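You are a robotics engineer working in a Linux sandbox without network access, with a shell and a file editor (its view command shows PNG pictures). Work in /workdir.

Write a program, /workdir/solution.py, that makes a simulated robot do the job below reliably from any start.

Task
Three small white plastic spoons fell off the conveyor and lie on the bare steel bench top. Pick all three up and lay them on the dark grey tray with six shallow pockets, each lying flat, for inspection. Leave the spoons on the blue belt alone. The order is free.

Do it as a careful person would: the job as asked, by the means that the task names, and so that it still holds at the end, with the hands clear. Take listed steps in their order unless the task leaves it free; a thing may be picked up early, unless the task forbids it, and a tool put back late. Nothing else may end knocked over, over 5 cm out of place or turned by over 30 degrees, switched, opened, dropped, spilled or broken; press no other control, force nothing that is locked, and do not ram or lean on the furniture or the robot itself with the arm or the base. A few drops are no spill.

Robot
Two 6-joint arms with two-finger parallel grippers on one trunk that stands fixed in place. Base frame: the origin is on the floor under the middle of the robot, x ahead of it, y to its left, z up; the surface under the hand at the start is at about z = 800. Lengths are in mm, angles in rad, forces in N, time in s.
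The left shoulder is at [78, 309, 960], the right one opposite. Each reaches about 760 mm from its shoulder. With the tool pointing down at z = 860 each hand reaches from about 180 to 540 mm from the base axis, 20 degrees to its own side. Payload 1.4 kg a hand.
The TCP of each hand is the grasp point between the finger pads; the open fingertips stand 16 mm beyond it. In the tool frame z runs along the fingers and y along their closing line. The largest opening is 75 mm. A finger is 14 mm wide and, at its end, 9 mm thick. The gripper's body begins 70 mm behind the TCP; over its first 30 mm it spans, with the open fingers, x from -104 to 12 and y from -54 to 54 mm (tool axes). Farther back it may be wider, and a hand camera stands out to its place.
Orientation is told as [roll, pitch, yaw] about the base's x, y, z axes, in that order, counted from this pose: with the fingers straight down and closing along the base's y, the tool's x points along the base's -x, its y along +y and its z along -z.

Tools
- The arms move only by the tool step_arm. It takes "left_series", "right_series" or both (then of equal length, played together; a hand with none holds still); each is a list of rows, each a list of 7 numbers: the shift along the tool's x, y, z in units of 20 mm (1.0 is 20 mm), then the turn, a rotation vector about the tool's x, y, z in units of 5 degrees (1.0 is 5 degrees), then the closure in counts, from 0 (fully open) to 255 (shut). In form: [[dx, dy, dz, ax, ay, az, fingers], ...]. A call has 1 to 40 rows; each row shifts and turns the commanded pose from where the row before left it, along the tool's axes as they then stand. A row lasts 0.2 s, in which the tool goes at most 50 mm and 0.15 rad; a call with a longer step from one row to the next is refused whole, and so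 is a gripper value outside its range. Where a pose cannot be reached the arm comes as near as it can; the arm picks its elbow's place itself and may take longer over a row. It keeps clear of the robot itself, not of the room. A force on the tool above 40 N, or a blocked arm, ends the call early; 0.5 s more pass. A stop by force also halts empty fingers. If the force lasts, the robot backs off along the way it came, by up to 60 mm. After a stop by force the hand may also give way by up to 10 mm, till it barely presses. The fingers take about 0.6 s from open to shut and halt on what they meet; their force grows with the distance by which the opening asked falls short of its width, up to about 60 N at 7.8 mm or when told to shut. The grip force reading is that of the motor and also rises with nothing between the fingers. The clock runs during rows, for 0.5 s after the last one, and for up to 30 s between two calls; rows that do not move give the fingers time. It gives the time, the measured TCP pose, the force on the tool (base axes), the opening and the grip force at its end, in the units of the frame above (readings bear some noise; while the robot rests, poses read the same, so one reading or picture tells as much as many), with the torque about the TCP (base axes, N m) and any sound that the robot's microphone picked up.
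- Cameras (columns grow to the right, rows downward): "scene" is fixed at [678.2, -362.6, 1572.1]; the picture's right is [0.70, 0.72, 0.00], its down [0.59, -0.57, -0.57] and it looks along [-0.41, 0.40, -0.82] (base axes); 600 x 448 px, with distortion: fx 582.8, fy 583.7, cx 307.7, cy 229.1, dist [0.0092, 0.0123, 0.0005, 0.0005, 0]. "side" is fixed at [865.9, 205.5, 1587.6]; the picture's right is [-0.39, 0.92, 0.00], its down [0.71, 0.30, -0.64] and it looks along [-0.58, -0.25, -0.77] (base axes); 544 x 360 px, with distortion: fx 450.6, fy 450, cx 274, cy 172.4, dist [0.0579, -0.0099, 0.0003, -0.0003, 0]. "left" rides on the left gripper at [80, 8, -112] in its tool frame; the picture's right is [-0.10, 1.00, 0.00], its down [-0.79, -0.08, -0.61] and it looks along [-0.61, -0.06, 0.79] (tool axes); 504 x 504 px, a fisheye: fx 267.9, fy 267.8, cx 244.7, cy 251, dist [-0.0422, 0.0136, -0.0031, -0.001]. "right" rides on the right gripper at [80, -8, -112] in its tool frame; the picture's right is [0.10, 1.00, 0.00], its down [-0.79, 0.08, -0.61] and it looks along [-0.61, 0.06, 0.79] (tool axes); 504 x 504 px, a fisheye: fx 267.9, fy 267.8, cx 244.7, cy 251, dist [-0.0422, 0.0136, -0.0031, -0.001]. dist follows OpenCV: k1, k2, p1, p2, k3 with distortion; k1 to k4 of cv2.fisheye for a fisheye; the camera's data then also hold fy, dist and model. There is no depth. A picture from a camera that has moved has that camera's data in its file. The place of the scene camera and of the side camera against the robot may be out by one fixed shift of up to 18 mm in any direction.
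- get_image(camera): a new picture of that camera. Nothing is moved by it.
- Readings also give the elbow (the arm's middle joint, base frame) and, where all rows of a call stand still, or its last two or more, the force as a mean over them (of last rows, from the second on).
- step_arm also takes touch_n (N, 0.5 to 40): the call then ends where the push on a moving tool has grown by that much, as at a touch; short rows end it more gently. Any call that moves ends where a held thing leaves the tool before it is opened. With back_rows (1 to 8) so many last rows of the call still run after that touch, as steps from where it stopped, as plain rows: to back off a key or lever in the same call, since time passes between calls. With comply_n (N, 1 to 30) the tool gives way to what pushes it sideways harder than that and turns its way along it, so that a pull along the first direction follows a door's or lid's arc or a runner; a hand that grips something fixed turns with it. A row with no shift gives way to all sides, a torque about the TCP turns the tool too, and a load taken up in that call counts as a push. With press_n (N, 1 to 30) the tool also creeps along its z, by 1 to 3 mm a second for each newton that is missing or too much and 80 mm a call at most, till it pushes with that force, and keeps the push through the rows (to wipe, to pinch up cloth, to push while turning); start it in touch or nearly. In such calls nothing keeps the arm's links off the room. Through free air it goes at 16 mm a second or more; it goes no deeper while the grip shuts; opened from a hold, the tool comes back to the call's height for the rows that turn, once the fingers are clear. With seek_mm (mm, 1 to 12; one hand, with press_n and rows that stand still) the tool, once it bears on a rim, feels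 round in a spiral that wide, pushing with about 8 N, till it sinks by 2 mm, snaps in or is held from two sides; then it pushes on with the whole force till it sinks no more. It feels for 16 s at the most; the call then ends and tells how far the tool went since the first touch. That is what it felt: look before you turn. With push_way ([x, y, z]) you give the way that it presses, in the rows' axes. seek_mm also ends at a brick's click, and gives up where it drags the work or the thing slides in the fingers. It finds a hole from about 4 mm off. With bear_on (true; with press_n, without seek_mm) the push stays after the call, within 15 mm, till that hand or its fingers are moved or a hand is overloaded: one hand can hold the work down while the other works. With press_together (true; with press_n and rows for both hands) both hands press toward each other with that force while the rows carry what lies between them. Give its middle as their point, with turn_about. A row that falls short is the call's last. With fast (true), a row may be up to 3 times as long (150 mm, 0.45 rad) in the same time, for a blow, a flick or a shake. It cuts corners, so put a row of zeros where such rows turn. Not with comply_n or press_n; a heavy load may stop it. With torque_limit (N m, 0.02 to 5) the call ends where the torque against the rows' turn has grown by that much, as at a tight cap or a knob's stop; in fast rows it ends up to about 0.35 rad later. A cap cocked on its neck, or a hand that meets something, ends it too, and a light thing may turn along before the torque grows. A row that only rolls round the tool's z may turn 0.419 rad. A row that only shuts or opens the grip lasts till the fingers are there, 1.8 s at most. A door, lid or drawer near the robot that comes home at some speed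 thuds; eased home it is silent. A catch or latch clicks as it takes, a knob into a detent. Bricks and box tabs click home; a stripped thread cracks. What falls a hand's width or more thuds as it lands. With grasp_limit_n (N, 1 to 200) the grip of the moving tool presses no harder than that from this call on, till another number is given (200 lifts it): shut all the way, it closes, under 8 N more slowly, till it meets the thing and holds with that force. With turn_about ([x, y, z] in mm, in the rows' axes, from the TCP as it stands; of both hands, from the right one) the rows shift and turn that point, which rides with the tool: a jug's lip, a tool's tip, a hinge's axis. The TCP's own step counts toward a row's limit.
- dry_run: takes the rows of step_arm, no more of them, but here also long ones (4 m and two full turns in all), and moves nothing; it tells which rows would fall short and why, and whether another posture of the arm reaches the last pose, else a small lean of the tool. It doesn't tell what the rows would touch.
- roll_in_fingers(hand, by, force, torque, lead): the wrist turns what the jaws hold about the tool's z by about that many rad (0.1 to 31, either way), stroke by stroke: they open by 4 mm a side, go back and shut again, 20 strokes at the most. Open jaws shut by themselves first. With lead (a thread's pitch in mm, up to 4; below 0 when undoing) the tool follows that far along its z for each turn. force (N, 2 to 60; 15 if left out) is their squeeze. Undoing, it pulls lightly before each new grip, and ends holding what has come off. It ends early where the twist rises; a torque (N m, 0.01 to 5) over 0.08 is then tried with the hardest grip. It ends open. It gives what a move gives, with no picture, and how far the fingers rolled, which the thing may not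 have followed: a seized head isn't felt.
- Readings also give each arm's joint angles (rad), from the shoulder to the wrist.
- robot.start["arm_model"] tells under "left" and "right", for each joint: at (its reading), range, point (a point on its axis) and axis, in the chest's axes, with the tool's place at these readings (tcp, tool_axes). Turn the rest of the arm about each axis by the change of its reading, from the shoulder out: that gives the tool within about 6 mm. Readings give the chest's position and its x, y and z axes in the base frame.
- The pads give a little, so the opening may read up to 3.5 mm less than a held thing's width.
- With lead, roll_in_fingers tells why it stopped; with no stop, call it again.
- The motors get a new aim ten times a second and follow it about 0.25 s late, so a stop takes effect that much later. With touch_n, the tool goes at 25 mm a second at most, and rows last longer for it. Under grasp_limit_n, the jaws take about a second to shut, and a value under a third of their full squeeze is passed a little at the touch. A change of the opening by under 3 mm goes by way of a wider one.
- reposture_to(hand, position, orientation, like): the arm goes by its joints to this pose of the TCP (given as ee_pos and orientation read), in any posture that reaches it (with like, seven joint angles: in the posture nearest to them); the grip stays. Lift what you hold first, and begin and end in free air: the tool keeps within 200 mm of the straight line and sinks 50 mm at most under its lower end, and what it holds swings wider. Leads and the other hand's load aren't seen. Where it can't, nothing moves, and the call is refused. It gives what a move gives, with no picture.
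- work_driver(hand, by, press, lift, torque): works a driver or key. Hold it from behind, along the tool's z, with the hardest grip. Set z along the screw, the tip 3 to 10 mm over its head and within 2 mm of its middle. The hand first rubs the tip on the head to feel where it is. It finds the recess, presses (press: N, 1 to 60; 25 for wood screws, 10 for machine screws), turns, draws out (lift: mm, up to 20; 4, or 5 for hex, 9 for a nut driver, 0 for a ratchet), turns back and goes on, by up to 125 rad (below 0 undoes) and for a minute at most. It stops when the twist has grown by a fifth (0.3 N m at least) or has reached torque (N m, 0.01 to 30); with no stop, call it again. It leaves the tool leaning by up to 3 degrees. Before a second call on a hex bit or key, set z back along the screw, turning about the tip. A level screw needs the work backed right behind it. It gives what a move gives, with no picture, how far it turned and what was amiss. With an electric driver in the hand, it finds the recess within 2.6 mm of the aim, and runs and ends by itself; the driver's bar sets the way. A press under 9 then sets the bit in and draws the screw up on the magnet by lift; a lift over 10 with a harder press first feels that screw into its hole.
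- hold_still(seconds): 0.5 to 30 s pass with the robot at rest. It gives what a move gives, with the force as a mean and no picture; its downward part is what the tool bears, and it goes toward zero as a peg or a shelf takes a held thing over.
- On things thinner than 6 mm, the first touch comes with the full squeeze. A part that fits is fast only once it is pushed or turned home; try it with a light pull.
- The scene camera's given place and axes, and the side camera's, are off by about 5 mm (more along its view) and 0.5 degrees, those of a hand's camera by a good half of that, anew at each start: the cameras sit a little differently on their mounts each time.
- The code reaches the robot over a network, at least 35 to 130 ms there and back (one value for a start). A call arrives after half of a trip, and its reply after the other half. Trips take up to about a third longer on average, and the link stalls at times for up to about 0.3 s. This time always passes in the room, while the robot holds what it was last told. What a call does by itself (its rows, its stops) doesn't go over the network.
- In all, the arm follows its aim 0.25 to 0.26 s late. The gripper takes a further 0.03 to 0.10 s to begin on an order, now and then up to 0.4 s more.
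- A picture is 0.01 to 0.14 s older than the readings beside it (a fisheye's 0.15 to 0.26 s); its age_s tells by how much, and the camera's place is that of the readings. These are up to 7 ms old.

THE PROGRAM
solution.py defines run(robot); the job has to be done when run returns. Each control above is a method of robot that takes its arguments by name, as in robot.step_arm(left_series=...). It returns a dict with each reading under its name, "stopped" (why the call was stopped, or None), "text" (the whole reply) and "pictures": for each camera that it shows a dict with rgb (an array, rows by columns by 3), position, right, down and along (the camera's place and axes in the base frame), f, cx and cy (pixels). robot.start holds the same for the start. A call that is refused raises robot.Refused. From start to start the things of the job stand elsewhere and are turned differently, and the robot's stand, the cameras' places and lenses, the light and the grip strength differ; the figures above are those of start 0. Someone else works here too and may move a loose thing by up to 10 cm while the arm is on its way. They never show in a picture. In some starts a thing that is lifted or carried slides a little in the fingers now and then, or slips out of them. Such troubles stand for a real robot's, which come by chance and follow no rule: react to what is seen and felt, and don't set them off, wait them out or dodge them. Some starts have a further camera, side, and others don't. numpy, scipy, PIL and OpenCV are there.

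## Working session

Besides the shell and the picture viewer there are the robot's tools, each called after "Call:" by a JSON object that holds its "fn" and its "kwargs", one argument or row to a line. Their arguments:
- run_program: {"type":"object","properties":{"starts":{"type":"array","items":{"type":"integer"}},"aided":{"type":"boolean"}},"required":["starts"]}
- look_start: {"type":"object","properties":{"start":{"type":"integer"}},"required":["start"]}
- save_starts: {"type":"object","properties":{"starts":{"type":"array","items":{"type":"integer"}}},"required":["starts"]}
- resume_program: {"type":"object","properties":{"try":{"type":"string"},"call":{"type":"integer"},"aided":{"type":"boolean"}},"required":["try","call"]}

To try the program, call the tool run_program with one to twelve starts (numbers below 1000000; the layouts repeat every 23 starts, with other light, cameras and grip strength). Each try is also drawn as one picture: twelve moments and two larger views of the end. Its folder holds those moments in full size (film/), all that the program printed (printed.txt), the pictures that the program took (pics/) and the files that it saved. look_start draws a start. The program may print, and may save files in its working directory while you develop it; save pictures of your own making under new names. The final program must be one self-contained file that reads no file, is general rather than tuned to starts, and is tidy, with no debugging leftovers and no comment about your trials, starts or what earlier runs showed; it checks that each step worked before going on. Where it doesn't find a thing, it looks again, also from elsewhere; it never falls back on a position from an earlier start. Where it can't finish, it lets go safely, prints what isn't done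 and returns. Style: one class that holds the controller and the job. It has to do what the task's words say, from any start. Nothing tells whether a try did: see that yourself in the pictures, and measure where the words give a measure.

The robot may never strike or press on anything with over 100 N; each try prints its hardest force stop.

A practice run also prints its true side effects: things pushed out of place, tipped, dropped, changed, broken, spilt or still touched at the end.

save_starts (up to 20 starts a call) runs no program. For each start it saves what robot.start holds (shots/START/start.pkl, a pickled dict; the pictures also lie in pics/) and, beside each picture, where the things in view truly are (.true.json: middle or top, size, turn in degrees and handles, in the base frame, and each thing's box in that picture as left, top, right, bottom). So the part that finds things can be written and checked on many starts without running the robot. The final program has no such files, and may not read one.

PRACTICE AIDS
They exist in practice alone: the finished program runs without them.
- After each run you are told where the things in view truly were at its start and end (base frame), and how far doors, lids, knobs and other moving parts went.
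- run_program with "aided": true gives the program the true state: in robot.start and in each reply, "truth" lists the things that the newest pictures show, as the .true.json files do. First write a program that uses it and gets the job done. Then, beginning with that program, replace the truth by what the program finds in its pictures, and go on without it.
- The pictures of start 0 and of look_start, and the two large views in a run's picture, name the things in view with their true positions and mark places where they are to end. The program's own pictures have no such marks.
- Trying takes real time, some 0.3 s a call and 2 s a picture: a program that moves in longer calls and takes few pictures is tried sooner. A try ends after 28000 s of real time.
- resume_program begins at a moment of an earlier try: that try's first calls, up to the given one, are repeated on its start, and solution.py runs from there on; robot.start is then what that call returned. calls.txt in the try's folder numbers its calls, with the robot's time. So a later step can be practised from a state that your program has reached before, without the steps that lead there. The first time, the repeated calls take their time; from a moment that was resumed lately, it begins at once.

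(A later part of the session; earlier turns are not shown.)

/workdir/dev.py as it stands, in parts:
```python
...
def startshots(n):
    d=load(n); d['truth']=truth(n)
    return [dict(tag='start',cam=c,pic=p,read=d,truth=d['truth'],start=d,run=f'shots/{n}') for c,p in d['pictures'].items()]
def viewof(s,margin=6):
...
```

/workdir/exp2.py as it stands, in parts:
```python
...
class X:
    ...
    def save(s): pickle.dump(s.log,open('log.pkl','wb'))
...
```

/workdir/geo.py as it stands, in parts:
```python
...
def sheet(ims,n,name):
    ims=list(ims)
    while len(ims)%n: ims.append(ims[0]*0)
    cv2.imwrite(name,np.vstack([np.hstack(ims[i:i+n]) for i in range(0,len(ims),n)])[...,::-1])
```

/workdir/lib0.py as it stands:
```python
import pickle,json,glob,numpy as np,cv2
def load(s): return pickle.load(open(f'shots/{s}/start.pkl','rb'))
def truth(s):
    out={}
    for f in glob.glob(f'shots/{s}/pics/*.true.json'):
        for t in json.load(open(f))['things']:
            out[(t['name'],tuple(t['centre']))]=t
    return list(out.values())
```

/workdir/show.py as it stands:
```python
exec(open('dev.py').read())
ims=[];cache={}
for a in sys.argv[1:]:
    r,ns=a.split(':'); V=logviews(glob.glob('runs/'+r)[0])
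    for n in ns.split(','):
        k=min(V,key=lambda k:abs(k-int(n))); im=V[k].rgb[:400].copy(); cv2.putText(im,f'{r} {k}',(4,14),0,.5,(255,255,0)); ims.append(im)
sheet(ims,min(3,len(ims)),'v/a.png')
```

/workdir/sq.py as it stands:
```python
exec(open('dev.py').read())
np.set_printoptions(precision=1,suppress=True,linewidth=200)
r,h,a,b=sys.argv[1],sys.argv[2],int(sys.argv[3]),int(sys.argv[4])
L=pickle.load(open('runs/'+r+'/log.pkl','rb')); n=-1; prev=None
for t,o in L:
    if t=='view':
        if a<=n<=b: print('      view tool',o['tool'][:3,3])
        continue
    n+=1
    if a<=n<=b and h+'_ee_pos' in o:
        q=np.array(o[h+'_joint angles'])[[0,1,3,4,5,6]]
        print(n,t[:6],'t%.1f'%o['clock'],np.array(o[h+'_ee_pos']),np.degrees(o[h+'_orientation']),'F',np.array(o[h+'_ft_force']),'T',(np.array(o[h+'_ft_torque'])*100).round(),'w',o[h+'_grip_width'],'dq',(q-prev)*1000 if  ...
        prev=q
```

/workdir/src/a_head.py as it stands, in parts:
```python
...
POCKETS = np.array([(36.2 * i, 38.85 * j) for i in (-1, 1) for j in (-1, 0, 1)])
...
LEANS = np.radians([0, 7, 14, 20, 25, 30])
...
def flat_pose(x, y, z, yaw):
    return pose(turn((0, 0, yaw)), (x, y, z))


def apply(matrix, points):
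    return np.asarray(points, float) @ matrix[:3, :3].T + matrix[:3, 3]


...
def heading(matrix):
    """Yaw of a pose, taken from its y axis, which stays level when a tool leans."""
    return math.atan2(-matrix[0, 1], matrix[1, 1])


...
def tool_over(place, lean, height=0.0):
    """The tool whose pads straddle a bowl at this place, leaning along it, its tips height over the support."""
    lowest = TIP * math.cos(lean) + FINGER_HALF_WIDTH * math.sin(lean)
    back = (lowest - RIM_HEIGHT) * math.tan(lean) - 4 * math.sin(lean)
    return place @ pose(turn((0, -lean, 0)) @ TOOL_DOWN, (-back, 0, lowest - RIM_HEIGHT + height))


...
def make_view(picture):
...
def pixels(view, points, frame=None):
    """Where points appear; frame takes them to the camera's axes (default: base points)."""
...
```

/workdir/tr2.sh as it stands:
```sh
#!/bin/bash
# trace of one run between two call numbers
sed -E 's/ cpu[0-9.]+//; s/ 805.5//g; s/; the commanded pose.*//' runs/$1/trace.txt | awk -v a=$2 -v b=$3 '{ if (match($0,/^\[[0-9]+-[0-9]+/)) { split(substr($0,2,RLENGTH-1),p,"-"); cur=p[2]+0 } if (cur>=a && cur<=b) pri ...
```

```bash
cd /workdir && X=zzz ./tr2.sh 011_start13 45 56; X=zzz ./tr2.sh 011_start13 123 132; X=zzz ./tr2.sh 011_start18 179 220; python sq.py 011_start18 right 182 218
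```

```text
[45-45 t64] measure_tray right q0.99 n277 d229 (329.1 73.3 811.6 158) tilt [ 0.1 -0.1]
[41-45 t64] inspect_tray True seated [] blocked [] (294.6 295.8 -98)0.37/0 (270.0 -118.5 -131)0.75/0 (331.9 -198.8 60)0.66/0
[45-45 t64] plan right (331.9 -198.8 60) turned -0 lean 0 open 40 cost 0.24
[51-51 t71] note_spoons (270.0 -118.5 -131)0.75/0 (333.0 -200.2 60)0.59/1
[51-53 t75] settle [-0.4  0.4  0.9] [-0.4  0.1  0.1] deg F [-3.1, 0.2, 2.6]
     match 0.20 (342.0 -203.4 46) moved (1.7 -9.4 0.0 -14)
[48-55 t76] pick none
[55-55 t76] plan left (270.0 -118.5 -131) turned -0 lean 0 open 40 cost 0.17
[123-123 t163] plan right (333.0 -200.2 60) turned -0 lean 0 open 40 cost 0.24
[130-130 t173] note_spoons (401.6 -218.5 58)0.53/0
[126-130 t173] pick none
Not done: only 0 of 3 spoons were seen lying flat in pockets of the tray.
[179-179 t223] plan right (494.1 -137.3 -26) turned 0 lean 0 open 40 cost 0.19
[187-187 t232] note_spoons (493.6 -140.4 -26)0.81/1
   STOP 189 stopped in row 7 (right hand): the force on the tool changed by as much as was asked
[187-196 t244] settle [ 4.1  0.4 -3.5] [-0.2  0.5 -0.1] deg F [-15.1, -1.4, 16.2]
     match 0.84 (492.7 -137.3 -25) moved (-2.2 2.4 0.0 1)
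[198-204 t251] settle [ 2.6  1.5 -0.5] [-0.3  1.4  0.1] deg F [-27.4, -8.8, 17.9]
     match 0.82 (492.4 -134.9 -24) moved (-1.3 2.1 0.0 1)
[206-212 t258] settle [ 2.   2.3 -0.4] [-0.2  1.5  0.3] deg F [-28.1, -10.0, 20.8]
     match 0.82 (492.8 -133.1 -26) moved (-0.4 1.8 0.0 -1)
   STOP 215 stopped in row 1 (right hand): the force on the tool passed its limit at 40 N (the readings are from after the stop)
[214-215 t260] settle [21.4 11.2 -4.2] [ 1.7 -2.9 -0.2] deg F [0.2, -0.1, -0.2]
[182-215 t260] pick none
Not done: only 0 of 3 spoons were seen lying flat in pockets of the tray.
183 step_a t229.7 [ 495.9 -125.3  873. ] [ -0.4  -1.4 -23.6] F [-11.   -1.2  -0.9] T [-11. -24.  27.] w 40.2 dq 
184 step_a t230.6 [ 496.2 -131.7  870.1] [ -1.   -1.7 -24.8] F [10.5  6.1  1.7] T [ -7. -20.  24.] w 40.2 dq [-10. -12.  37. -19.  12.  12.]
185 step_a t231.4 [ 496.2 -132.5  868.9] [ -1.1  -1.7 -24.8] F [-17.   -1.4  -1.1] T [-11. -23.  24.] w 40.2 dq [-2.  2.  0.  0.  2.  0.]
186 hold_s t232.5 [ 496.2 -132.5  869.1] [ -1.1  -1.7 -24.8] F [-10.4   1.1  -1.2] T [-18. -36.  30.] w 40.2 dq [ 0. -2.  0.  0.  0.  0.]
      view tool [ 486.5 -134.4  869.7]
188 step_a t234.9 [ 497.6 -136.9  859.1] [ -0.9  -2.7 -25.3] F [0.6 6.7 8.4] T [ -12. -115.   18.] w 39.7 dq [ -7. -29.  92. -80.   7.   0.]
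189 step_a t237.0 [ 489.3 -141.3  842.4] [ -2.5  -0.5 -25.6] F [ 3.   0.9 -0.2] T [2. 9. 4.] w 39.6 dq [-5. 17. 42. -9. -6.  1.]
190 step_a t238.4 [ 494.8 -140.3  843.6] [ -2.1  -1.7 -25.9] F [-16.9  -5.5   1.8] T [ 11. -63.   0.] w 39.9 dq [  2.   4. -16.  -9.  11.   6.]
191 step_a t239.7 [ 496.5 -139.8  839.7] [ -1.4  -2.5 -26.1] F [-1.5  1.1  8.5] T [   2. -181.  -17.] w 39.9 dq [  0. -16.  42. -45.   2.   5.]
192 step_a t240.7 [ 497.1 -139.3  838.3] [ -1.1  -2.8 -26.2] F [-8.8 -0.8  9.8] T [   4. -170.  -21.] w 39.5 dq [  0.  -7.  18. -18.  -2.   0.]
193 step_a t241.7 [ 497.5 -139.6  837.2] [ -0.9  -3.1 -26. ] F [-18.9  -3.   10.5] T [  14. -221.  -31.] w 39.3 dq [  0.  -4.  12. -14.   2.  -4.]
194 step_a t242.7 [ 498.4 -138.8  836.2] [ -0.6  -3.2 -26.3] F [-11.8  -0.4  14.1] T [   9. -247.  -31.] w 39.1 dq [  0.  -3.   9. -12.  -4.   4.]
195 step_a t243.7 [ 498.9 -139.1  834.8] [ -0.4  -3.5 -26.1] F [-15.6  -2.4  14.9] T [   8. -293.  -40.] w 39.5 dq [  0.  -4.  14. -16.   2.  -4.]
196 step_a t244.5 [ 499.2 -138.9  834.3] [ -0.2  -3.5 -26.1] F [-15.1  -1.4  16.2] T [   7. -310.  -54.] w 39.1 dq [ 0. -1.  5. -5. -2.  0.]
197 hold_s t245.6 [ 499.2 -139.   834.3] [ -0.2  -3.5 -26.1] F [-18.5  -1.9  16. ] T [  10. -314.  -49.] w 39.1 dq [0. 0. 0. 0. 0. 0.]
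      view tool [ 489.5 -140.8  834.5]
199 step_a t247.0 [ 499.6 -138.6  833.8] [ -0.2  -3.8 -25.8] F [-12.8  -2.9  18.3] T [  39. -310.  -65.] w 39.1 dq [ 0. -2.  5. -9.  4. -3.]
200 step_a t247.8 [ 499.8 -138.6  832.7] [ -0.3  -4.1 -25.6] F [-17.8  -4.   18.1] T [  56. -351.  -75.] w 39.6 dq [ 3.  0.  4. -5.  5. -2.]
201 step_a t248.6 [ 500.  -138.   831.9] [ -0.1  -4.3 -25.6] F [-13.7  -3.5  20.9] T [  36. -339.  -79.] w 39.3 dq [ 0. -4.  8. -9. -2.  0.]
202 step_a t249.4 [ 499.6 -137.4  831.8] [  0.   -4.2 -25.4] F [-22.9  -5.3  19.8] T [  49. -355.  -89.] w 39.3 dq [ 2.  0.  0.  0. -2. -2.]
203 step_a t250.2 [ 499.8 -137.2  831.4] [  0.1  -4.3 -25.3] F [-23.7  -8.3  18.6] T [  47. -365.  -89.] w 39.1 dq [ 0. -1.  6. -7.  0. -1.]
204 step_a t251.0 [ 499.8 -136.9  831.4] [  0.1  -4.3 -25.2] F [-27.4  -8.8  17.9] T [  49. -376.  -94.] w 39.1 dq [0. 0. 0. 0. 0. 0.]
205 hold_s t252.2 [ 499.8 -136.8  831.5] [  0.1  -4.3 -25.2] F [-24.6  -7.1  20.3] T [  52. -372.  -96.] w 39.1 dq [0. 0. 0. 0. 0. 0.]
      view tool [ 490.1 -138.7  831.6]
207 step_a t253.4 [ 499.9 -136.3  831.9] [  0.1  -4.3 -25.2] F [-19.6  -4.7  19.8] T [  38. -385. -108.] w 39.2 dq [ 2.  1. -6.  4. -1.  0.]
208 step_a t254.2 [ 499.8 -135.5  831.7] [  0.   -4.3 -25. ] F [-24.3  -8.2  20. ] T [  60. -401. -112.] w 39.3 dq [ 1.  0.  0.  0.  1. -2.]
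209 step_a t255.1 [ 499.9 -135.7  831.7] [  0.   -4.3 -24.9] F [-24.3  -8.1  20.4] T [  63. -407. -122.] w 39.3 dq [ 0.  0.  0.  0.  0. -2.]
210 step_a t255.9 [ 500.2 -135.5  831.6] [  0.1  -4.4 -24.8] F [-19.9  -7.2  22.2] T [  81. -429. -138.] w 39.3 dq [ 0.  0.  0. -2.  0. -1.]
211 step_a t256.7 [ 500.1 -135.5  831.5] [  0.1  -4.4 -24.8] F [-26.   -9.4  20.1] T [  71. -445. -133.] w 39.3 dq [0. 0. 0. 0. 0. 0.]
212 step_a t257.5 [ 500.2 -135.3  831.3] [  0.1  -4.4 -24.8] F [-28.1 -10.   20.8] T [  74. -452. -134.] w 39.3 dq [ 0.  0.  2. -3.  0.  0.]
213 hold_s t258.6 [ 500.3 -135.3  831.3] [  0.1  -4.4 -24.8] F [-27.4  -8.9  20.7] T [  71. -445. -132.] w 39.3 dq [0. 0. 2. 0. 0. 0.]
      view tool [ 490.6 -137.2  831.4]
215 step_a t259.8 [ 481.1 -142.5  834.5] [ -3.4  -1.3 -25.3] F [ 0.2 -0.1 -0.2] T [-11.   5.  -2.] w 39.6 dq [ 0. -5.  3. 83.  9. 12.]
216 step_a t261.4 [ 495.5 -137.5  889. ] [ -0.2  -4.4 -24.9] F [ 2.9 -0.2 -1.5] T [-1. -9.  1.] w 39.6 dq [   0.  -35. -160.  117.   -3.  -11.]
217 step_a t262.5 [ 480.1 -140.7  898.6] [ -3.3  -1.3 -25.2] F [-9.  -3.4 -1.5] T [ 0. -2. -1.] w 39.6 dq [  4.  26. -77. 130.   1.  12.]
218 step_a t264.7 [ 259.8 -332.   989.9] [-2.8 -2.5 -0.1] F [ 0.  -0.7 -0.1] T [-3. -4. -2.] w 39.6 dq [ -417. -1099.  1166.  -138.   -14.  -856.]
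```

```bash
cd /workdir && python show.py 011_start13:48,52,55 011_start18:182,186,197
```

```text
(no output)
```

View /workdir/v/a.png

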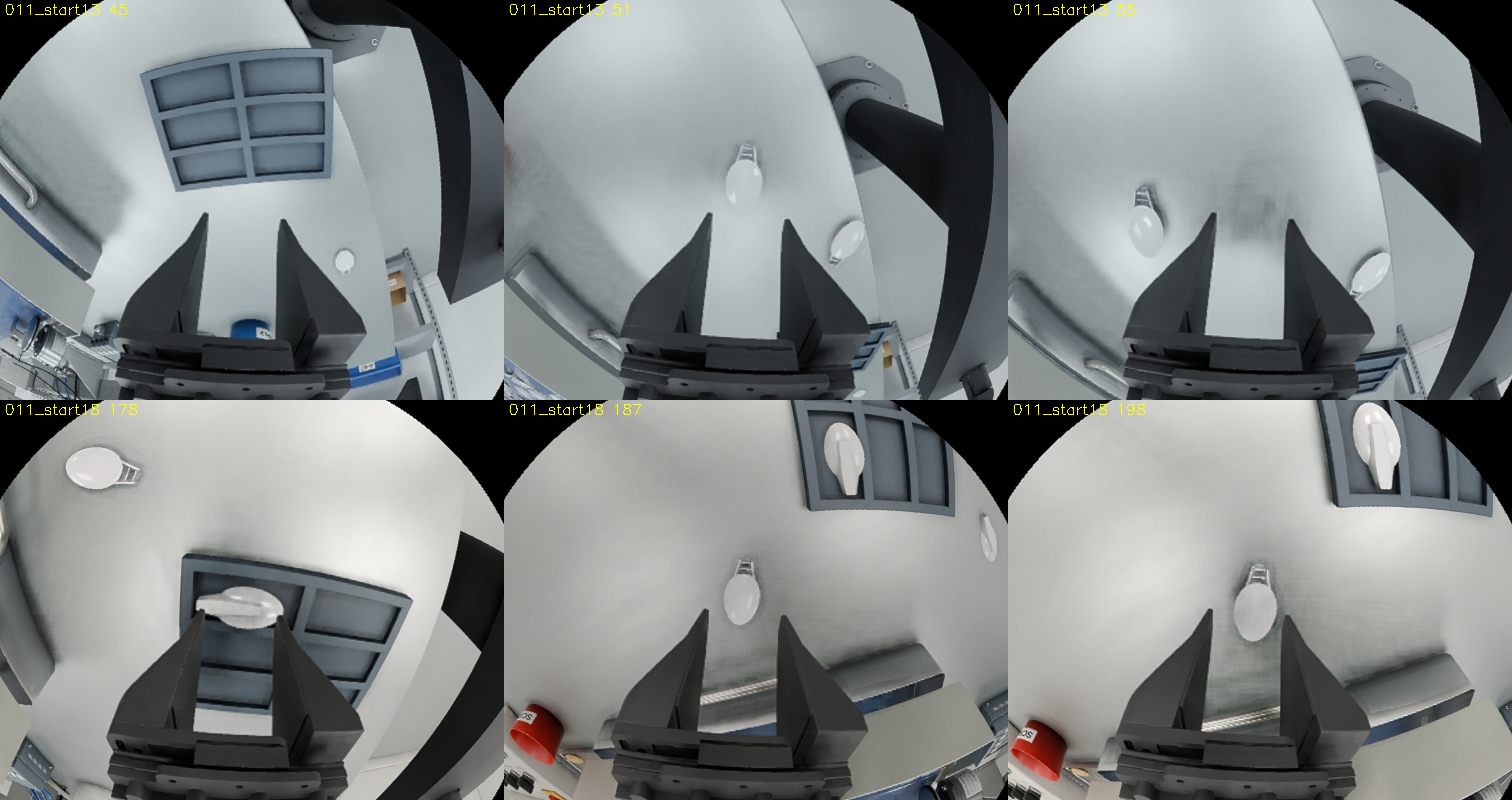

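```bash
cd /workdir && ls shots/18 shots/18/pics runs/011_start18/film; python - <<'E'
from PIL import Image
import glob
a=Image.open(glob.glob('/workdir/shots/18/pics/*scene.png')[0]).convert('RGB'); a=a.resize((1200,896),Image.LANCZOS)
f=sorted(glob.glob('/workdir/runs/011_start18/film/*'))
print(f)
b=Image.open(f[10]).convert('RGB'); print(b.size); b=b.resize((int(b.width*896/b.height),896),Image.LANCZOS)
o=Image.new('RGB',(a.width+b.width,896)); o.paste(a,(0,0)); o.paste(b,(a.width,0)); o.save('/workdir/v/a.png')
E
```

```text
runs/011_start18/film:
00_0s.png
01_17s.png
02_36s.png
03_69s.png
04_85s.png
05_101s.png
06_116s.png
07_137s.png
08_161s.png
09_200s.png
10_238s.png
11_265s.png

shots/18:
pics
start.pkl

shots/18/pics:
000_left.json
000_left.png
000_left.true.json
000_right.json
000_right.png
000_right.true.json
000_scene.json
000_scene.png
000_scene.true.json
000_side.json
000_side.png
000_side.true.json
['/workdir/runs/011_start18/film/00_0s.png', '/workdir/runs/011_start18/film/01_17s.png', '/workdir/runs/011_start18/film/02_36s.png', '/workdir/runs/011_start18/film/03_69s.png', '/workdir/runs/011_start18/film/04_85s.png', '/workdir/runs/011_start18/film/05_101s.png', '/workdir/runs/011_start18/film/06_116s.png', '/workdir/runs/011_start18/film/07_137s.png', '/workdir/runs/011_start18/film/08_161s.png', '/workdir/runs/011_start18/film/09_200s.png', '/workdir/runs/011_start18/film/10_238s.png', '/workdir/runs/011_start18/film/11_265s.png']
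(640, 400)
```

View /workdir/v/a.png

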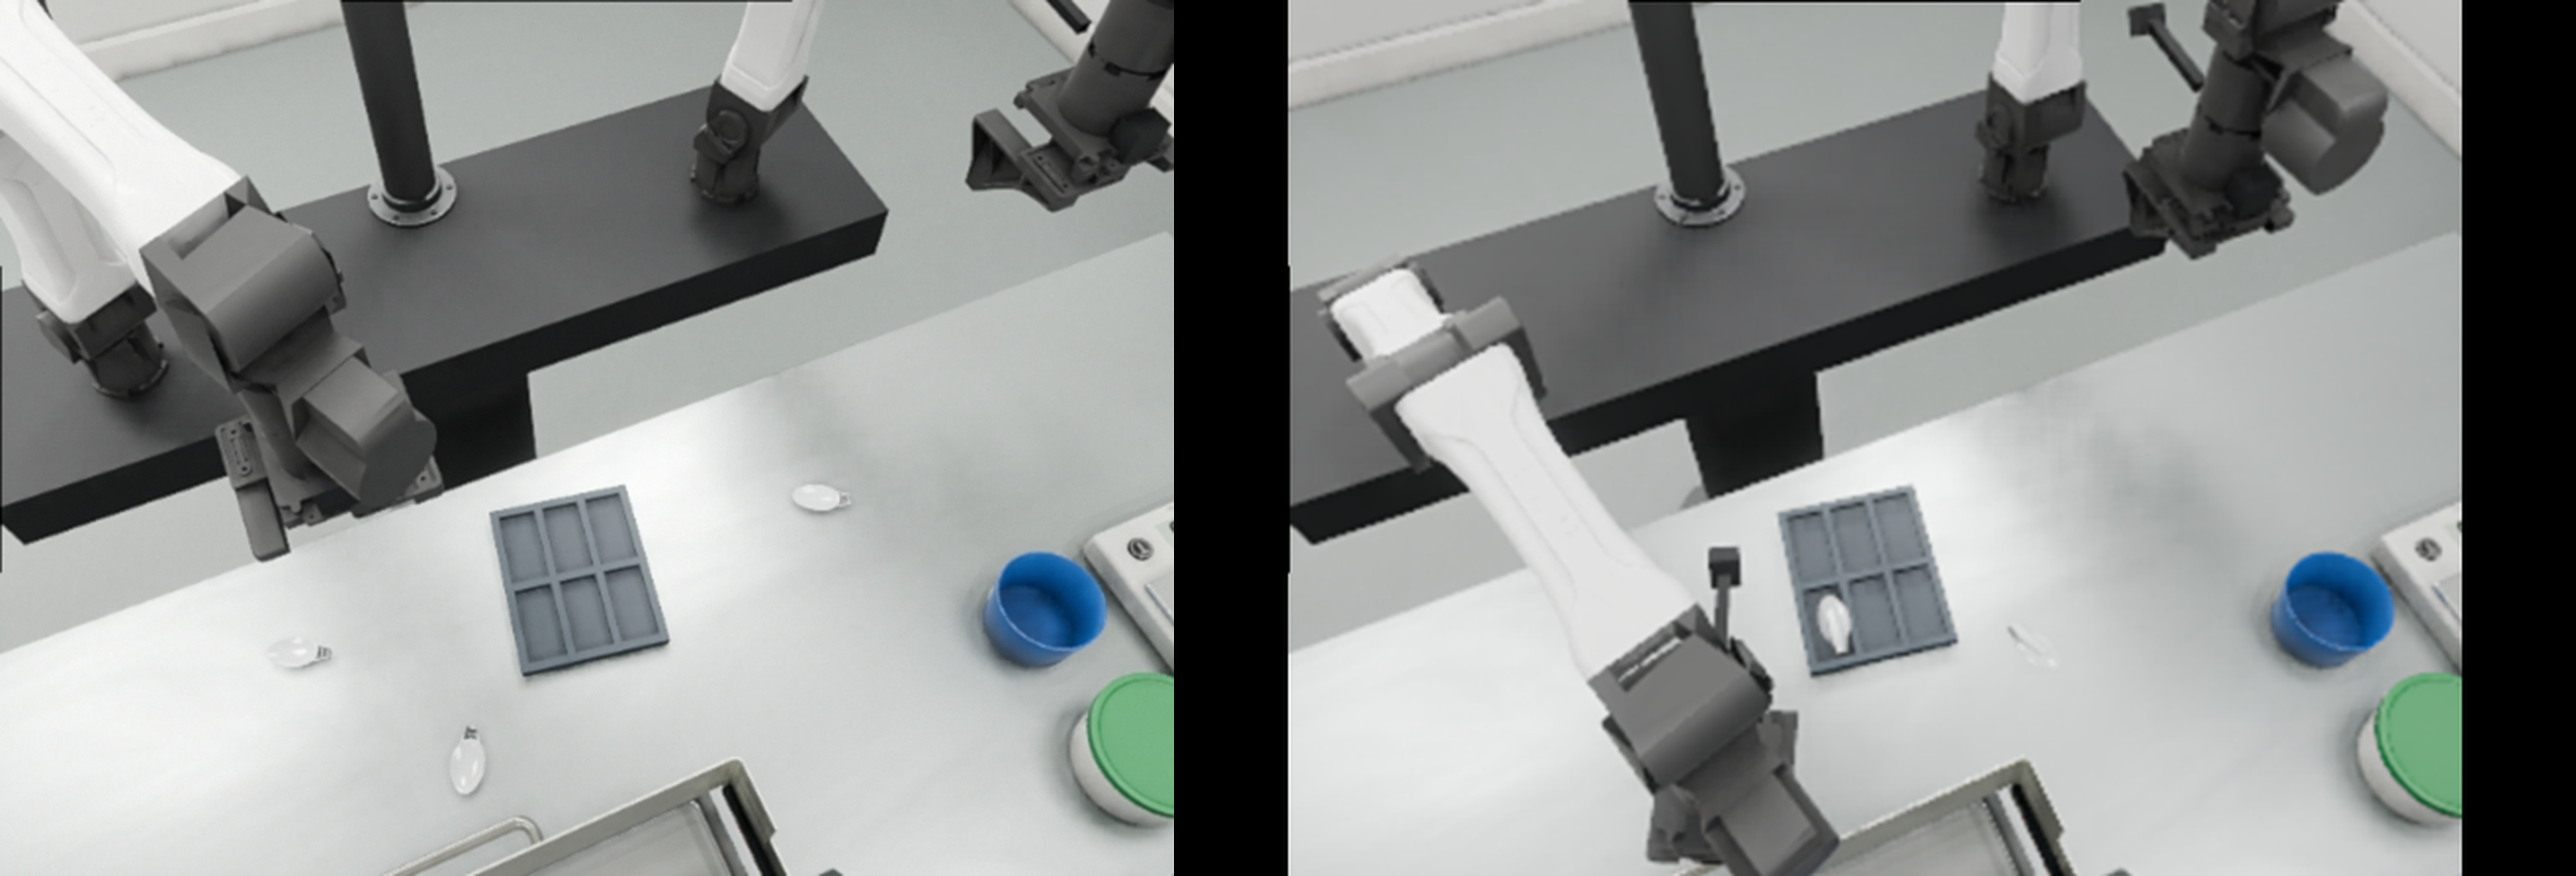

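```bash
cd /workdir && python - <<'E'
from PIL import Image,ImageDraw
import glob,json
ims=[]
for n in range(23):
    for c in ('scene','side'):
        f=f'shots/{n}/pics/000_{c}.png'
        try: a=Image.open(f).convert('RGB')
        except: continue
        a=a.resize((300,int(300*a.height/a.width))); ImageDraw.Draw(a).text((3,3),f'{n} {c}',fill=(255,0,0)); ims.append(a)
W=7
o=Image.new('RGB',(300*W,230*((len(ims)+W-1)//W)))
for i,a in enumerate(ims): o.paste(a,(300*(i%W),230*(i//W)))
o.save('v/a.png'); print(o.size)
E
```

```text
(2100, 1610)
```

View /workdir/v/a.png

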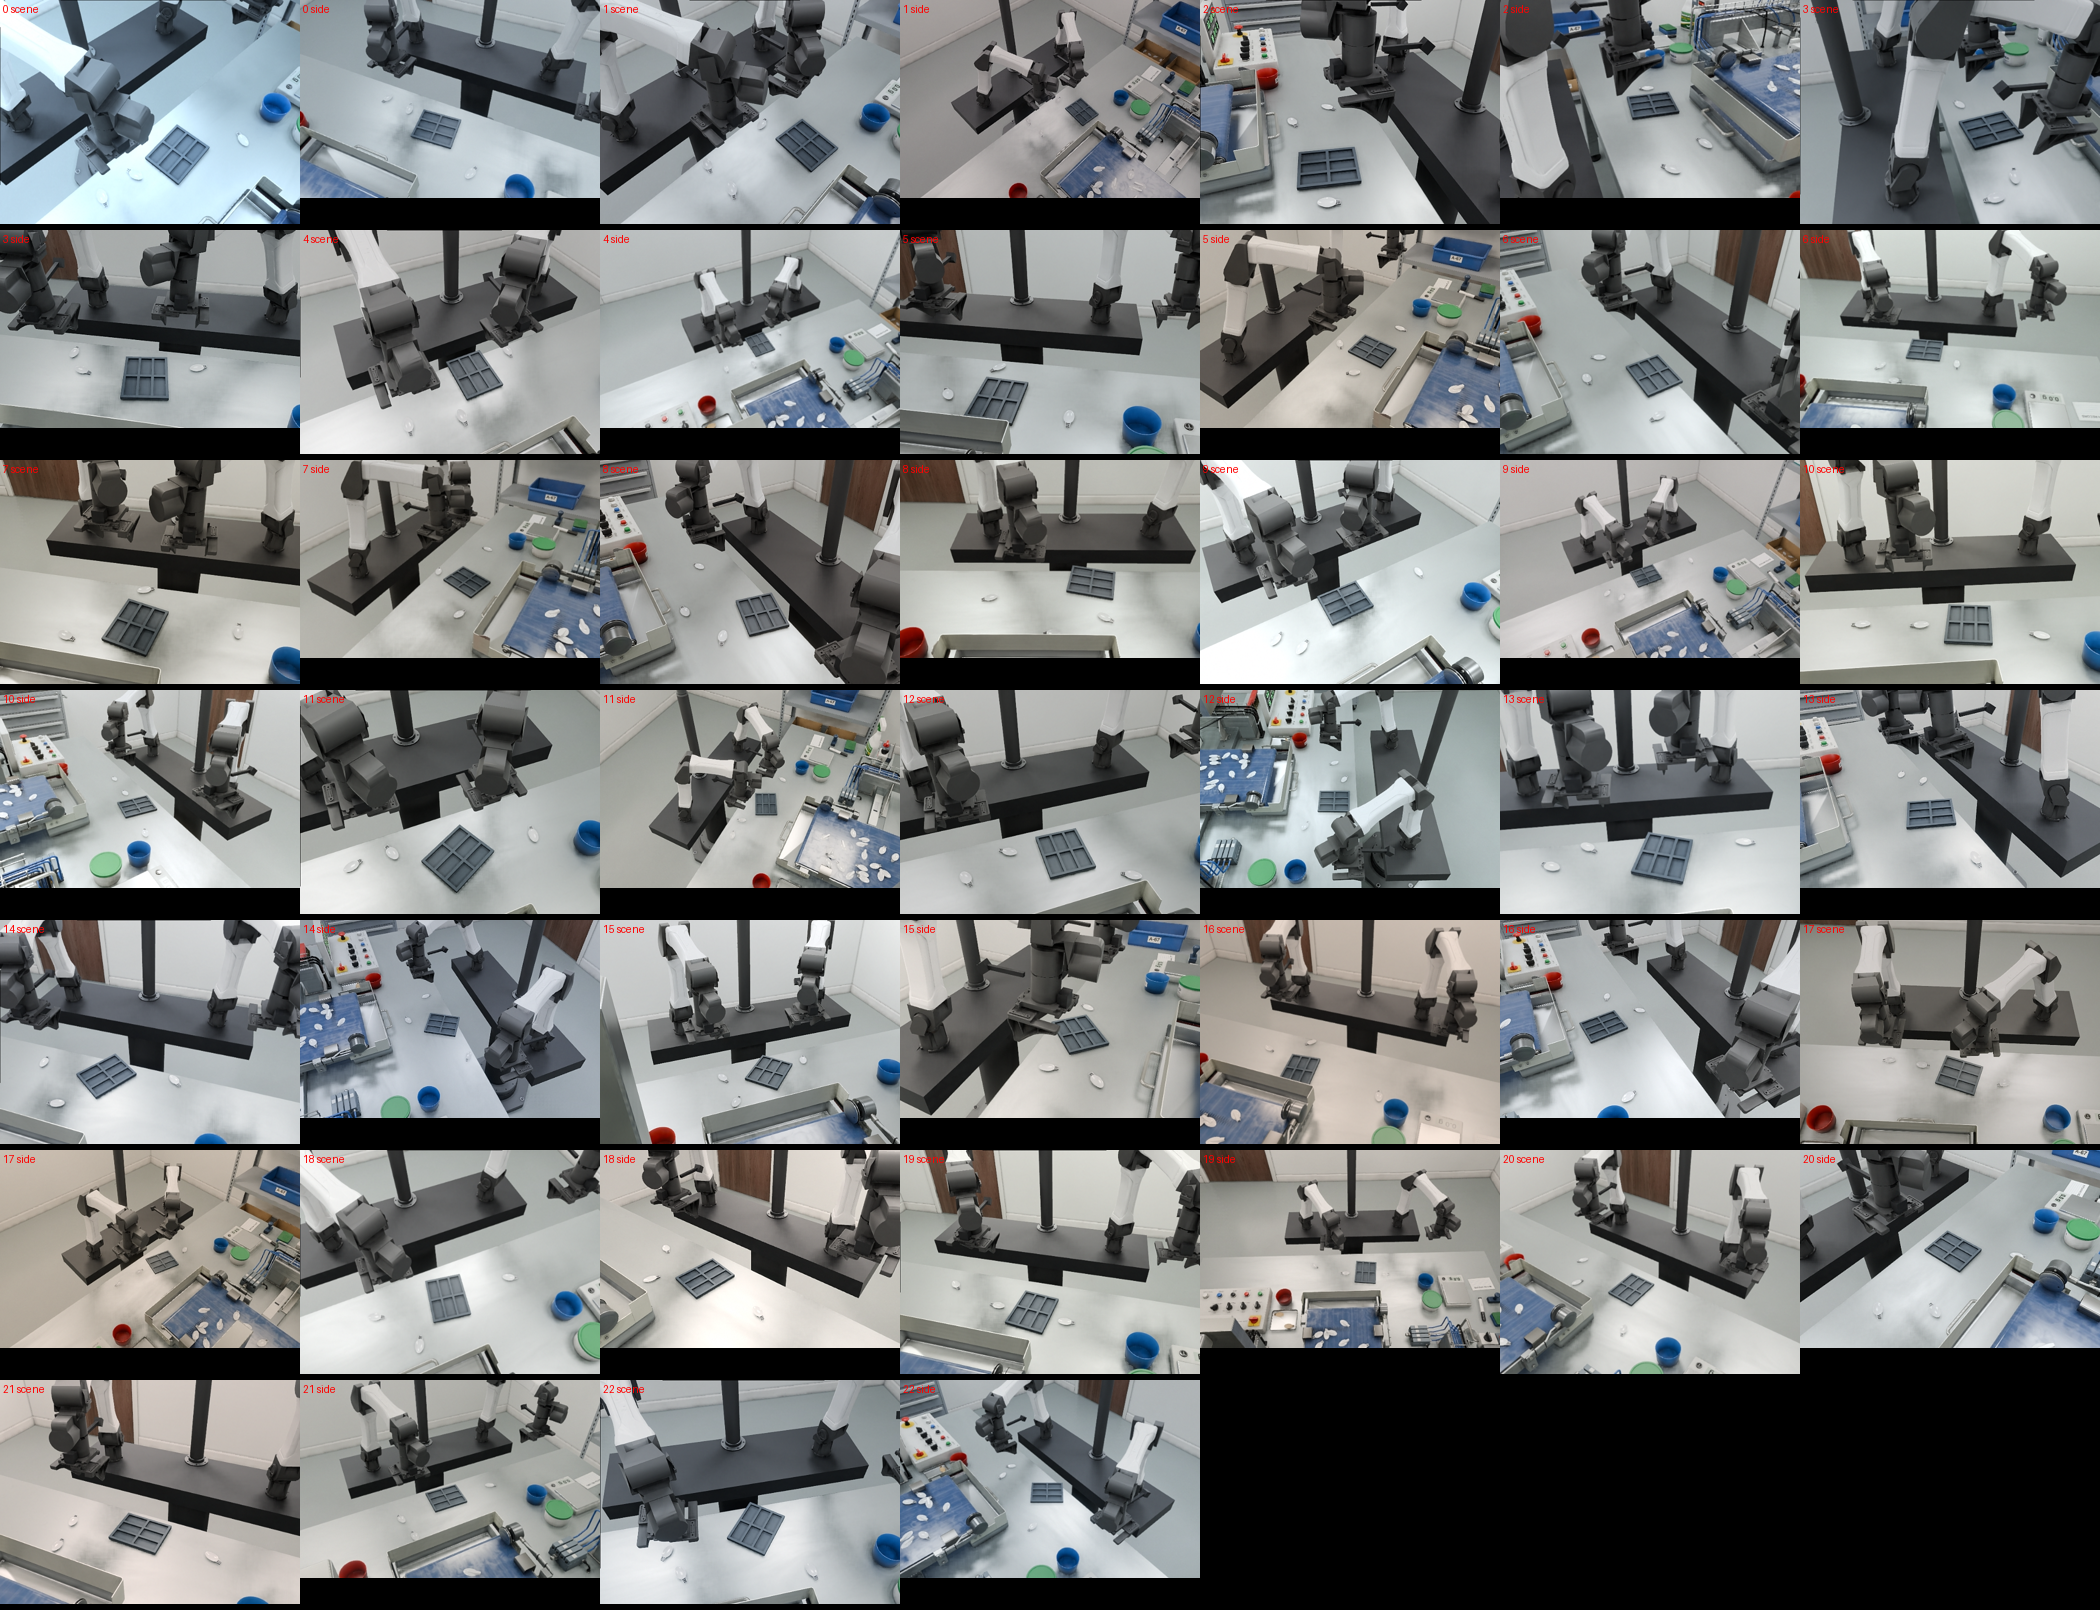

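```bash
cd /workdir && cat > t30.py <<'E'
exec(open('dev.py').read())
import json
def shot(n,c):
    d=load(n); v=make_view(d['pictures'][c]); return v
def catch(n):
    import re
    for f in glob.glob(f'shots/{n}/pics/*.true.json'):
        J=json.load(open(f)); J=J if isinstance(J,list) else J.get('things',J)
        for x in J:
            if x['name']=='catch tray': return np.array(x['centre']),x
if __name__=='__main__':
    ims=[]
    for n,c in ((2,'side'),(16,'side'),(22,'side'),(20,'side'),(12,'side'),(2,'scene')):
        v=shot(n,c); cc,x=catch(n); print(n,x)
        uv=pixels(v,cc+(-60,0,40)); x0=int(np.clip(uv[0]-110,0,v.rgb.shape[1]-220)); y0=int(np.clip(uv[1]-90,0,v.rgb.shape[0]-180))
        im=cv2.resize(v.rgb[y0:y0+180,x0:x0+220],None,fx=3,fy=3,interpolation=cv2.INTER_CUBIC)
        cv2.putText(im,f'{n} {c} {x0} {y0}',(4,14),0,.5,(255,255,0))
        if len(sys.argv)>1:
            X,Y,Z=map(float,sys.argv[1:4])
            P=cc*(1,1,0)+np.array([(X+150,-Y,Z),(X,-Y,Z),(X,Y,Z),(X+150,Y,Z)])
            q=((pixels(v,P)-(x0,y0)+.5)*3).astype(np.int32); cv2.polylines(im,[q],False,(255,0,0),1)
        ims.append(im)
    sheet(ims,3,'v/a.png')
E
python t30.py -70 180 925
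```

```text
2 {'name': 'catch tray', 'centre': [604.0, -121.0, 825.0], 'size': [370.0, 201.0, 50.0], 'yaw': -90.0, 'tilt': 0, 'foot_top_z': [800.0, 850.0], 'handles': [[512.0, -121.0, 834.0]], 'box': [343, 144, 564, 316]}
16 {'name': 'catch tray', 'centre': [704.0, -171.0, 825.0], 'size': [370.0, 201.0, 50.0], 'yaw': -90.0, 'tilt': 0, 'foot_top_z': [800.0, 850.0], 'handles': [[612.0, -171.0, 834.0]], 'box': [35, 133, 136, 286]}
22 {'name': 'catch tray', 'centre': [604.0, -121.0, 825.0], 'size': [370.0, 201.0, 50.0], 'yaw': -90.0, 'tilt': 0, 'foot_top_z': [800.0, 850.0], 'handles': [[512.0, -121.0, 834.0]], 'box': [94, 170, 197, 304]}
20 {'name': 'catch tray', 'centre': [654.0, -171.0, 825.0], 'size': [370.0, 201.0, 50.0], 'yaw': -90.0, 'tilt': 0, 'foot_top_z': [800.0, 850.0], 'handles': [[562.0, -171.0, 834.0]], 'box': [265, 227, 421, 361]}
12 {'name': 'catch tray', 'centre': [654.0, -71.0, 825.0], 'size': [370.0, 201.0, 50.0], 'yaw': -90.0, 'tilt': 0, 'foot_top_z': [800.0, 850.0], 'handles': [[562.0, -71.0, 834.0]], 'box': [92, 115, 179, 229]}
2 {'name': 'catch tray', 'centre': [604.0, -121.0, 825.0], 'size': [370.0, 201.0, 50.0], 'yaw': -90.0, 'tilt': 0, 'foot_top_z': [800.0, 850.0], 'handles': [[512.0, -121.0, 834.0]], 'box': [343, 144, 564, 316]}
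```

View /workdir/v/a.png

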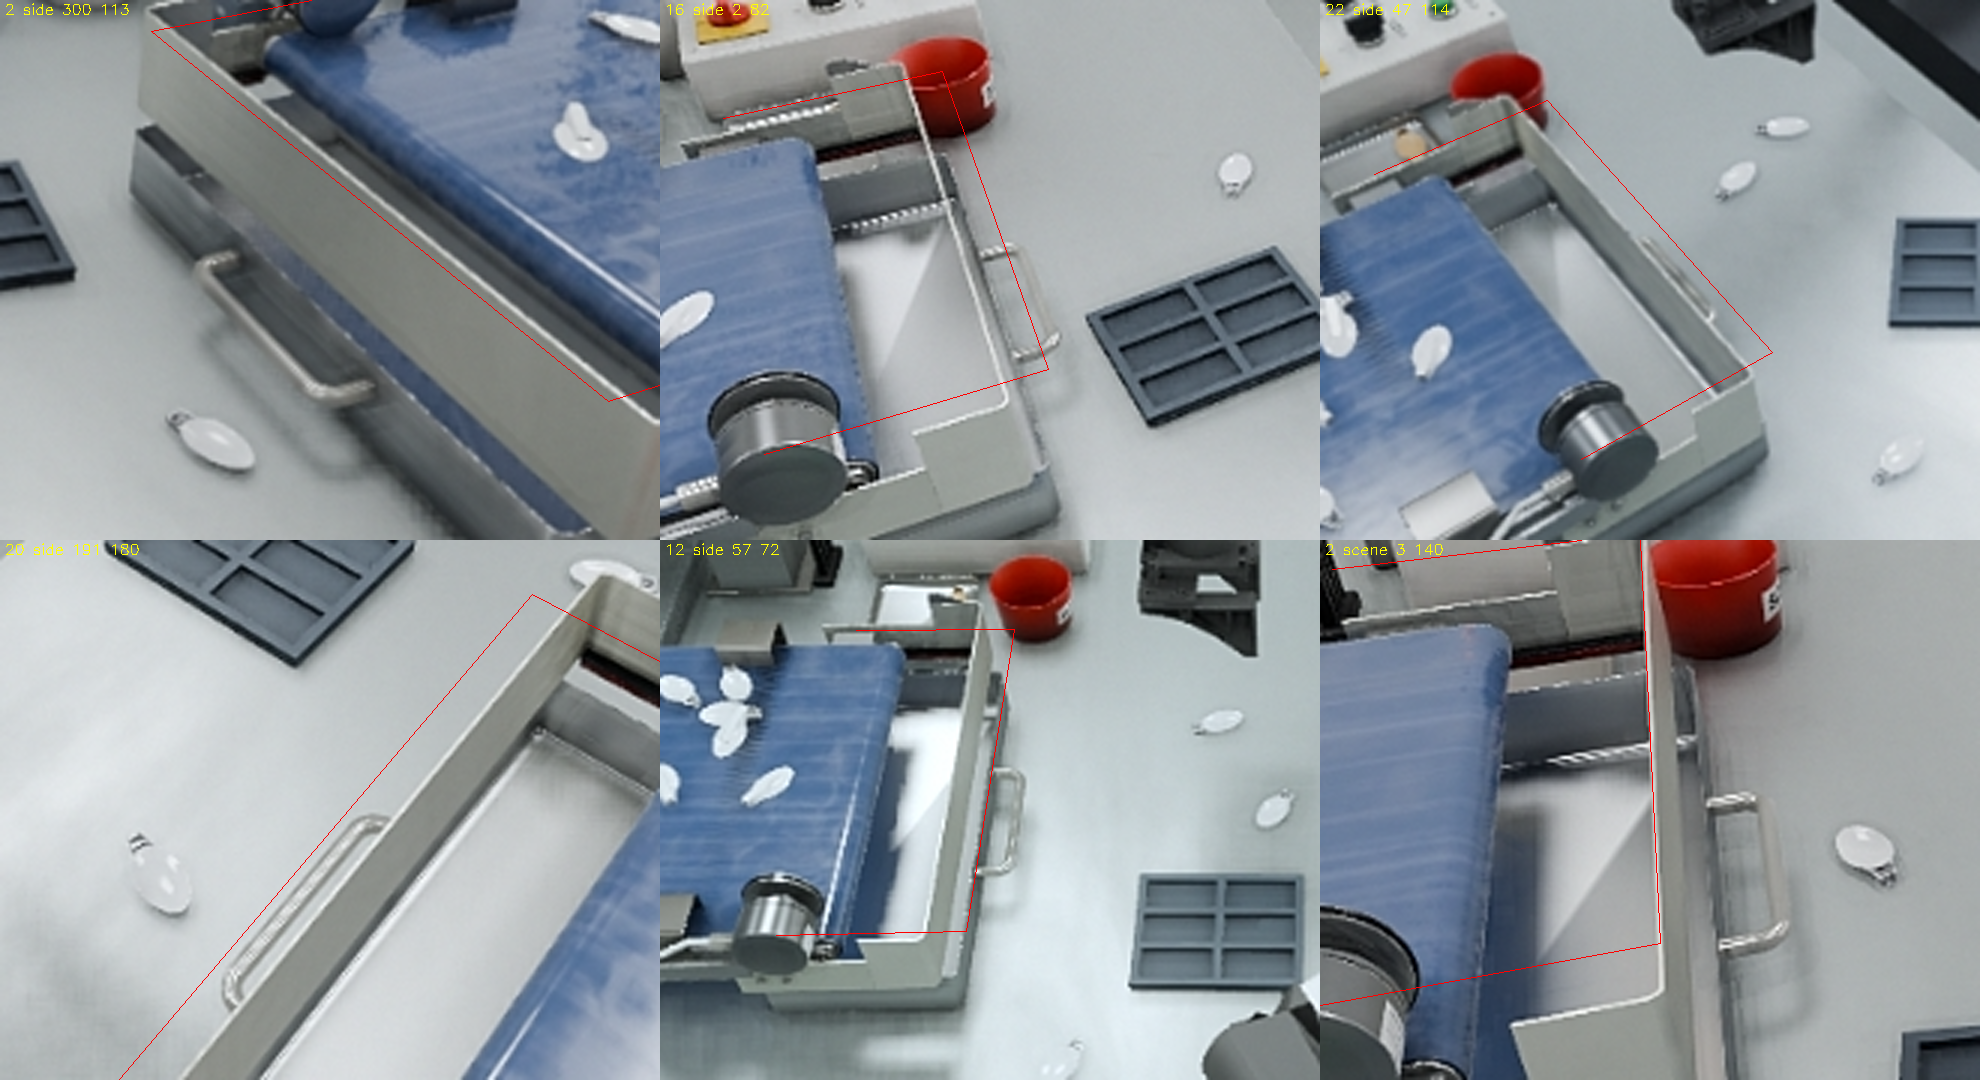

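```bash
cd /workdir && cat > t31.py <<'E'
exec(open('dev.py').read())
import json
BODY=np.array([(x,y,z) for x in (-104,-70,-35,12) for y in (-54,54) for z in (-70,-100)],float)
for n in range(23):
    T={}
    for f in glob.glob(f'shots/{n}/pics/*.true.json'):
        J=json.load(open(f)); J=J if isinstance(J,list) else J.get('things',J)
        for x in J: T[(x['name'],tuple(x['centre']))]=x
    T=list(T.values())
    c=[x for x in T if x['name']=='catch tray']
    if c: cx,cy=c[0]['centre'][:2]
    else:
        s=[x for x in T if x['name']=='scrap cup']
        if not s: print(n,'?'); continue
        cx,cy=s[0]['centre'][0]+79,s[0]['centre'][1]+314
    wall=cx-55; out=[]
    tr=[x for x in T if x['name']=='sample tray'][0]; TP=flat_pose(*tr['centre'][:2],816,math.radians(tr['yaw']))
    pk=apply(TP,np.c_[POCKETS,np.zeros(6)])
    for x in T:
        if x['name']=='plastic spoon' and x['centre'][2]<810:
            P=flat_pose(*x['centre'][:2],805.5,math.radians(x['yaw']))@flat_pose(5,0,0,0)
            if abs(P[1,3]-cy)>260 or wall-P[0,3]>135: continue
            Q=P if math.cos(heading(P))>0 else P@flat_pose(0,0,0,math.pi)
            cl=[]
            for lean in LEANS:
                B=apply(tool_over(Q,lean),BODY); cl.append(round(np.maximum(wall-B[:,0],B[:,2]-930).min()))
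            out.append(f"spoon {P[:2,3].round()} yaw {math.degrees(heading(Q)):.0f} d {wall-P[0,3]:.0f} clear {cl}")
    print(n,'wall',wall,cy,'pockets d',np.sort(wall-pk[:,0]).round().astype(int),*out)
E
python t31.py; grep -h " plan " runs/00[89]*/trace.txt runs/01*/trace.txt | grep -o "lean [0-9]*" | sort | uniq -c
```

```text
0 wall 649.0 -171.0 pockets d [175 181 214 220 253 259]
1 wall 599.0 -171.0 pockets d [102 106 110 174 178 182]
2 wall 549.0 -121.0 pockets d [103 109 116 174 181 187] spoon [ 467. -162.] yaw -73 d 82 clear [-1, 2, 6, 9, 12, 15]
3 wall 549.0 -171.0 pockets d [177 182 187 249 254 259]
4 wall 549.0 -171.0 pockets d [237 238 238 310 310 311]
5 wall 599.0 -71.0 pockets d [130 132 134 202 204 206]
6 wall 599.0 -121.0 pockets d [255 256 293 295 332 333] spoon [493. -82.] yaw 87 d 106 clear [47, 47, 48, 49, 49, 50]
7 wall 599.0 -171.0 pockets d [139 148 156 210 218 227] spoon [ 479. -241.] yaw 71 d 120 clear [35, 38, 42, 46, 49, 52]
8 wall 549.0 -121.0 pockets d [234 250 272 288 310 326] spoon [470. -62.] yaw -88 d 79 clear [22, 22, 22, 23, 23, 23]
9 wall 649.0 -171.0 pockets d [232 234 271 273 310 312]
10 wall 599.0 -121.0 pockets d [195 200 206 266 272 277]
11 wall 599.0 -121.0 pockets d [150 182 185 217 220 252]
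12 wall 599.0 -71.0 pockets d [188 190 191 261 262 264] spoon [505. 177.] yaw 58 d 94 clear [-7, -1, 5, 11, 16, 22]
13 wall 599.0 -71.0 pockets d [208 224 239 275 290 306]
14 wall 649.0 -121.0 pockets d [216 238 259 277 298 320] spoon [527. -97.] yaw -75 d 122 clear [43, 46, 49, 52, 54, 57]
15 wall 599.0 -121.0 pockets d [189 216 240 244 268 295] spoon [ 465. -194.] yaw -39 d 134 clear [19, 27, 36, 45, 53, 61]
16 wall 649.0 -171.0 pockets d [106 110 114 178 182 186]
17 wall 549.0 -171.0 pockets d [178 199 215 237 253 274]
18 wall 599.0 -171.0 pockets d [170 176 183 241 248 254] spoon [ 502. -139.] yaw -25 d 97 clear [-20, -10, 0, 10, 20, 29]
19 wall 599.0 -71.0 pockets d [153 158 163 225 230 235]
20 wall 599.0 -171.0 pockets d [176 177 177 249 249 250] spoon [ 491. -191.] yaw -20 d 108 clear [-8, 2, 13, 23, 33, 43]
21 wall 599.0 -171.0 pockets d [211 213 250 252 289 291] spoon [ 492. -250.] yaw 5 d 107 clear [-1, 9, 21, 32, 42, 52]
22 wall 549.0 -121.0 pockets d [201 226 250 258 282 307] spoon [461. 127.] yaw 12 d 88 clear [-25, -15, -4, 7, 17, 28]
    106 lean 0
     17 lean 14
      1 lean 20
      2 lean 25
      7 lean 7
```

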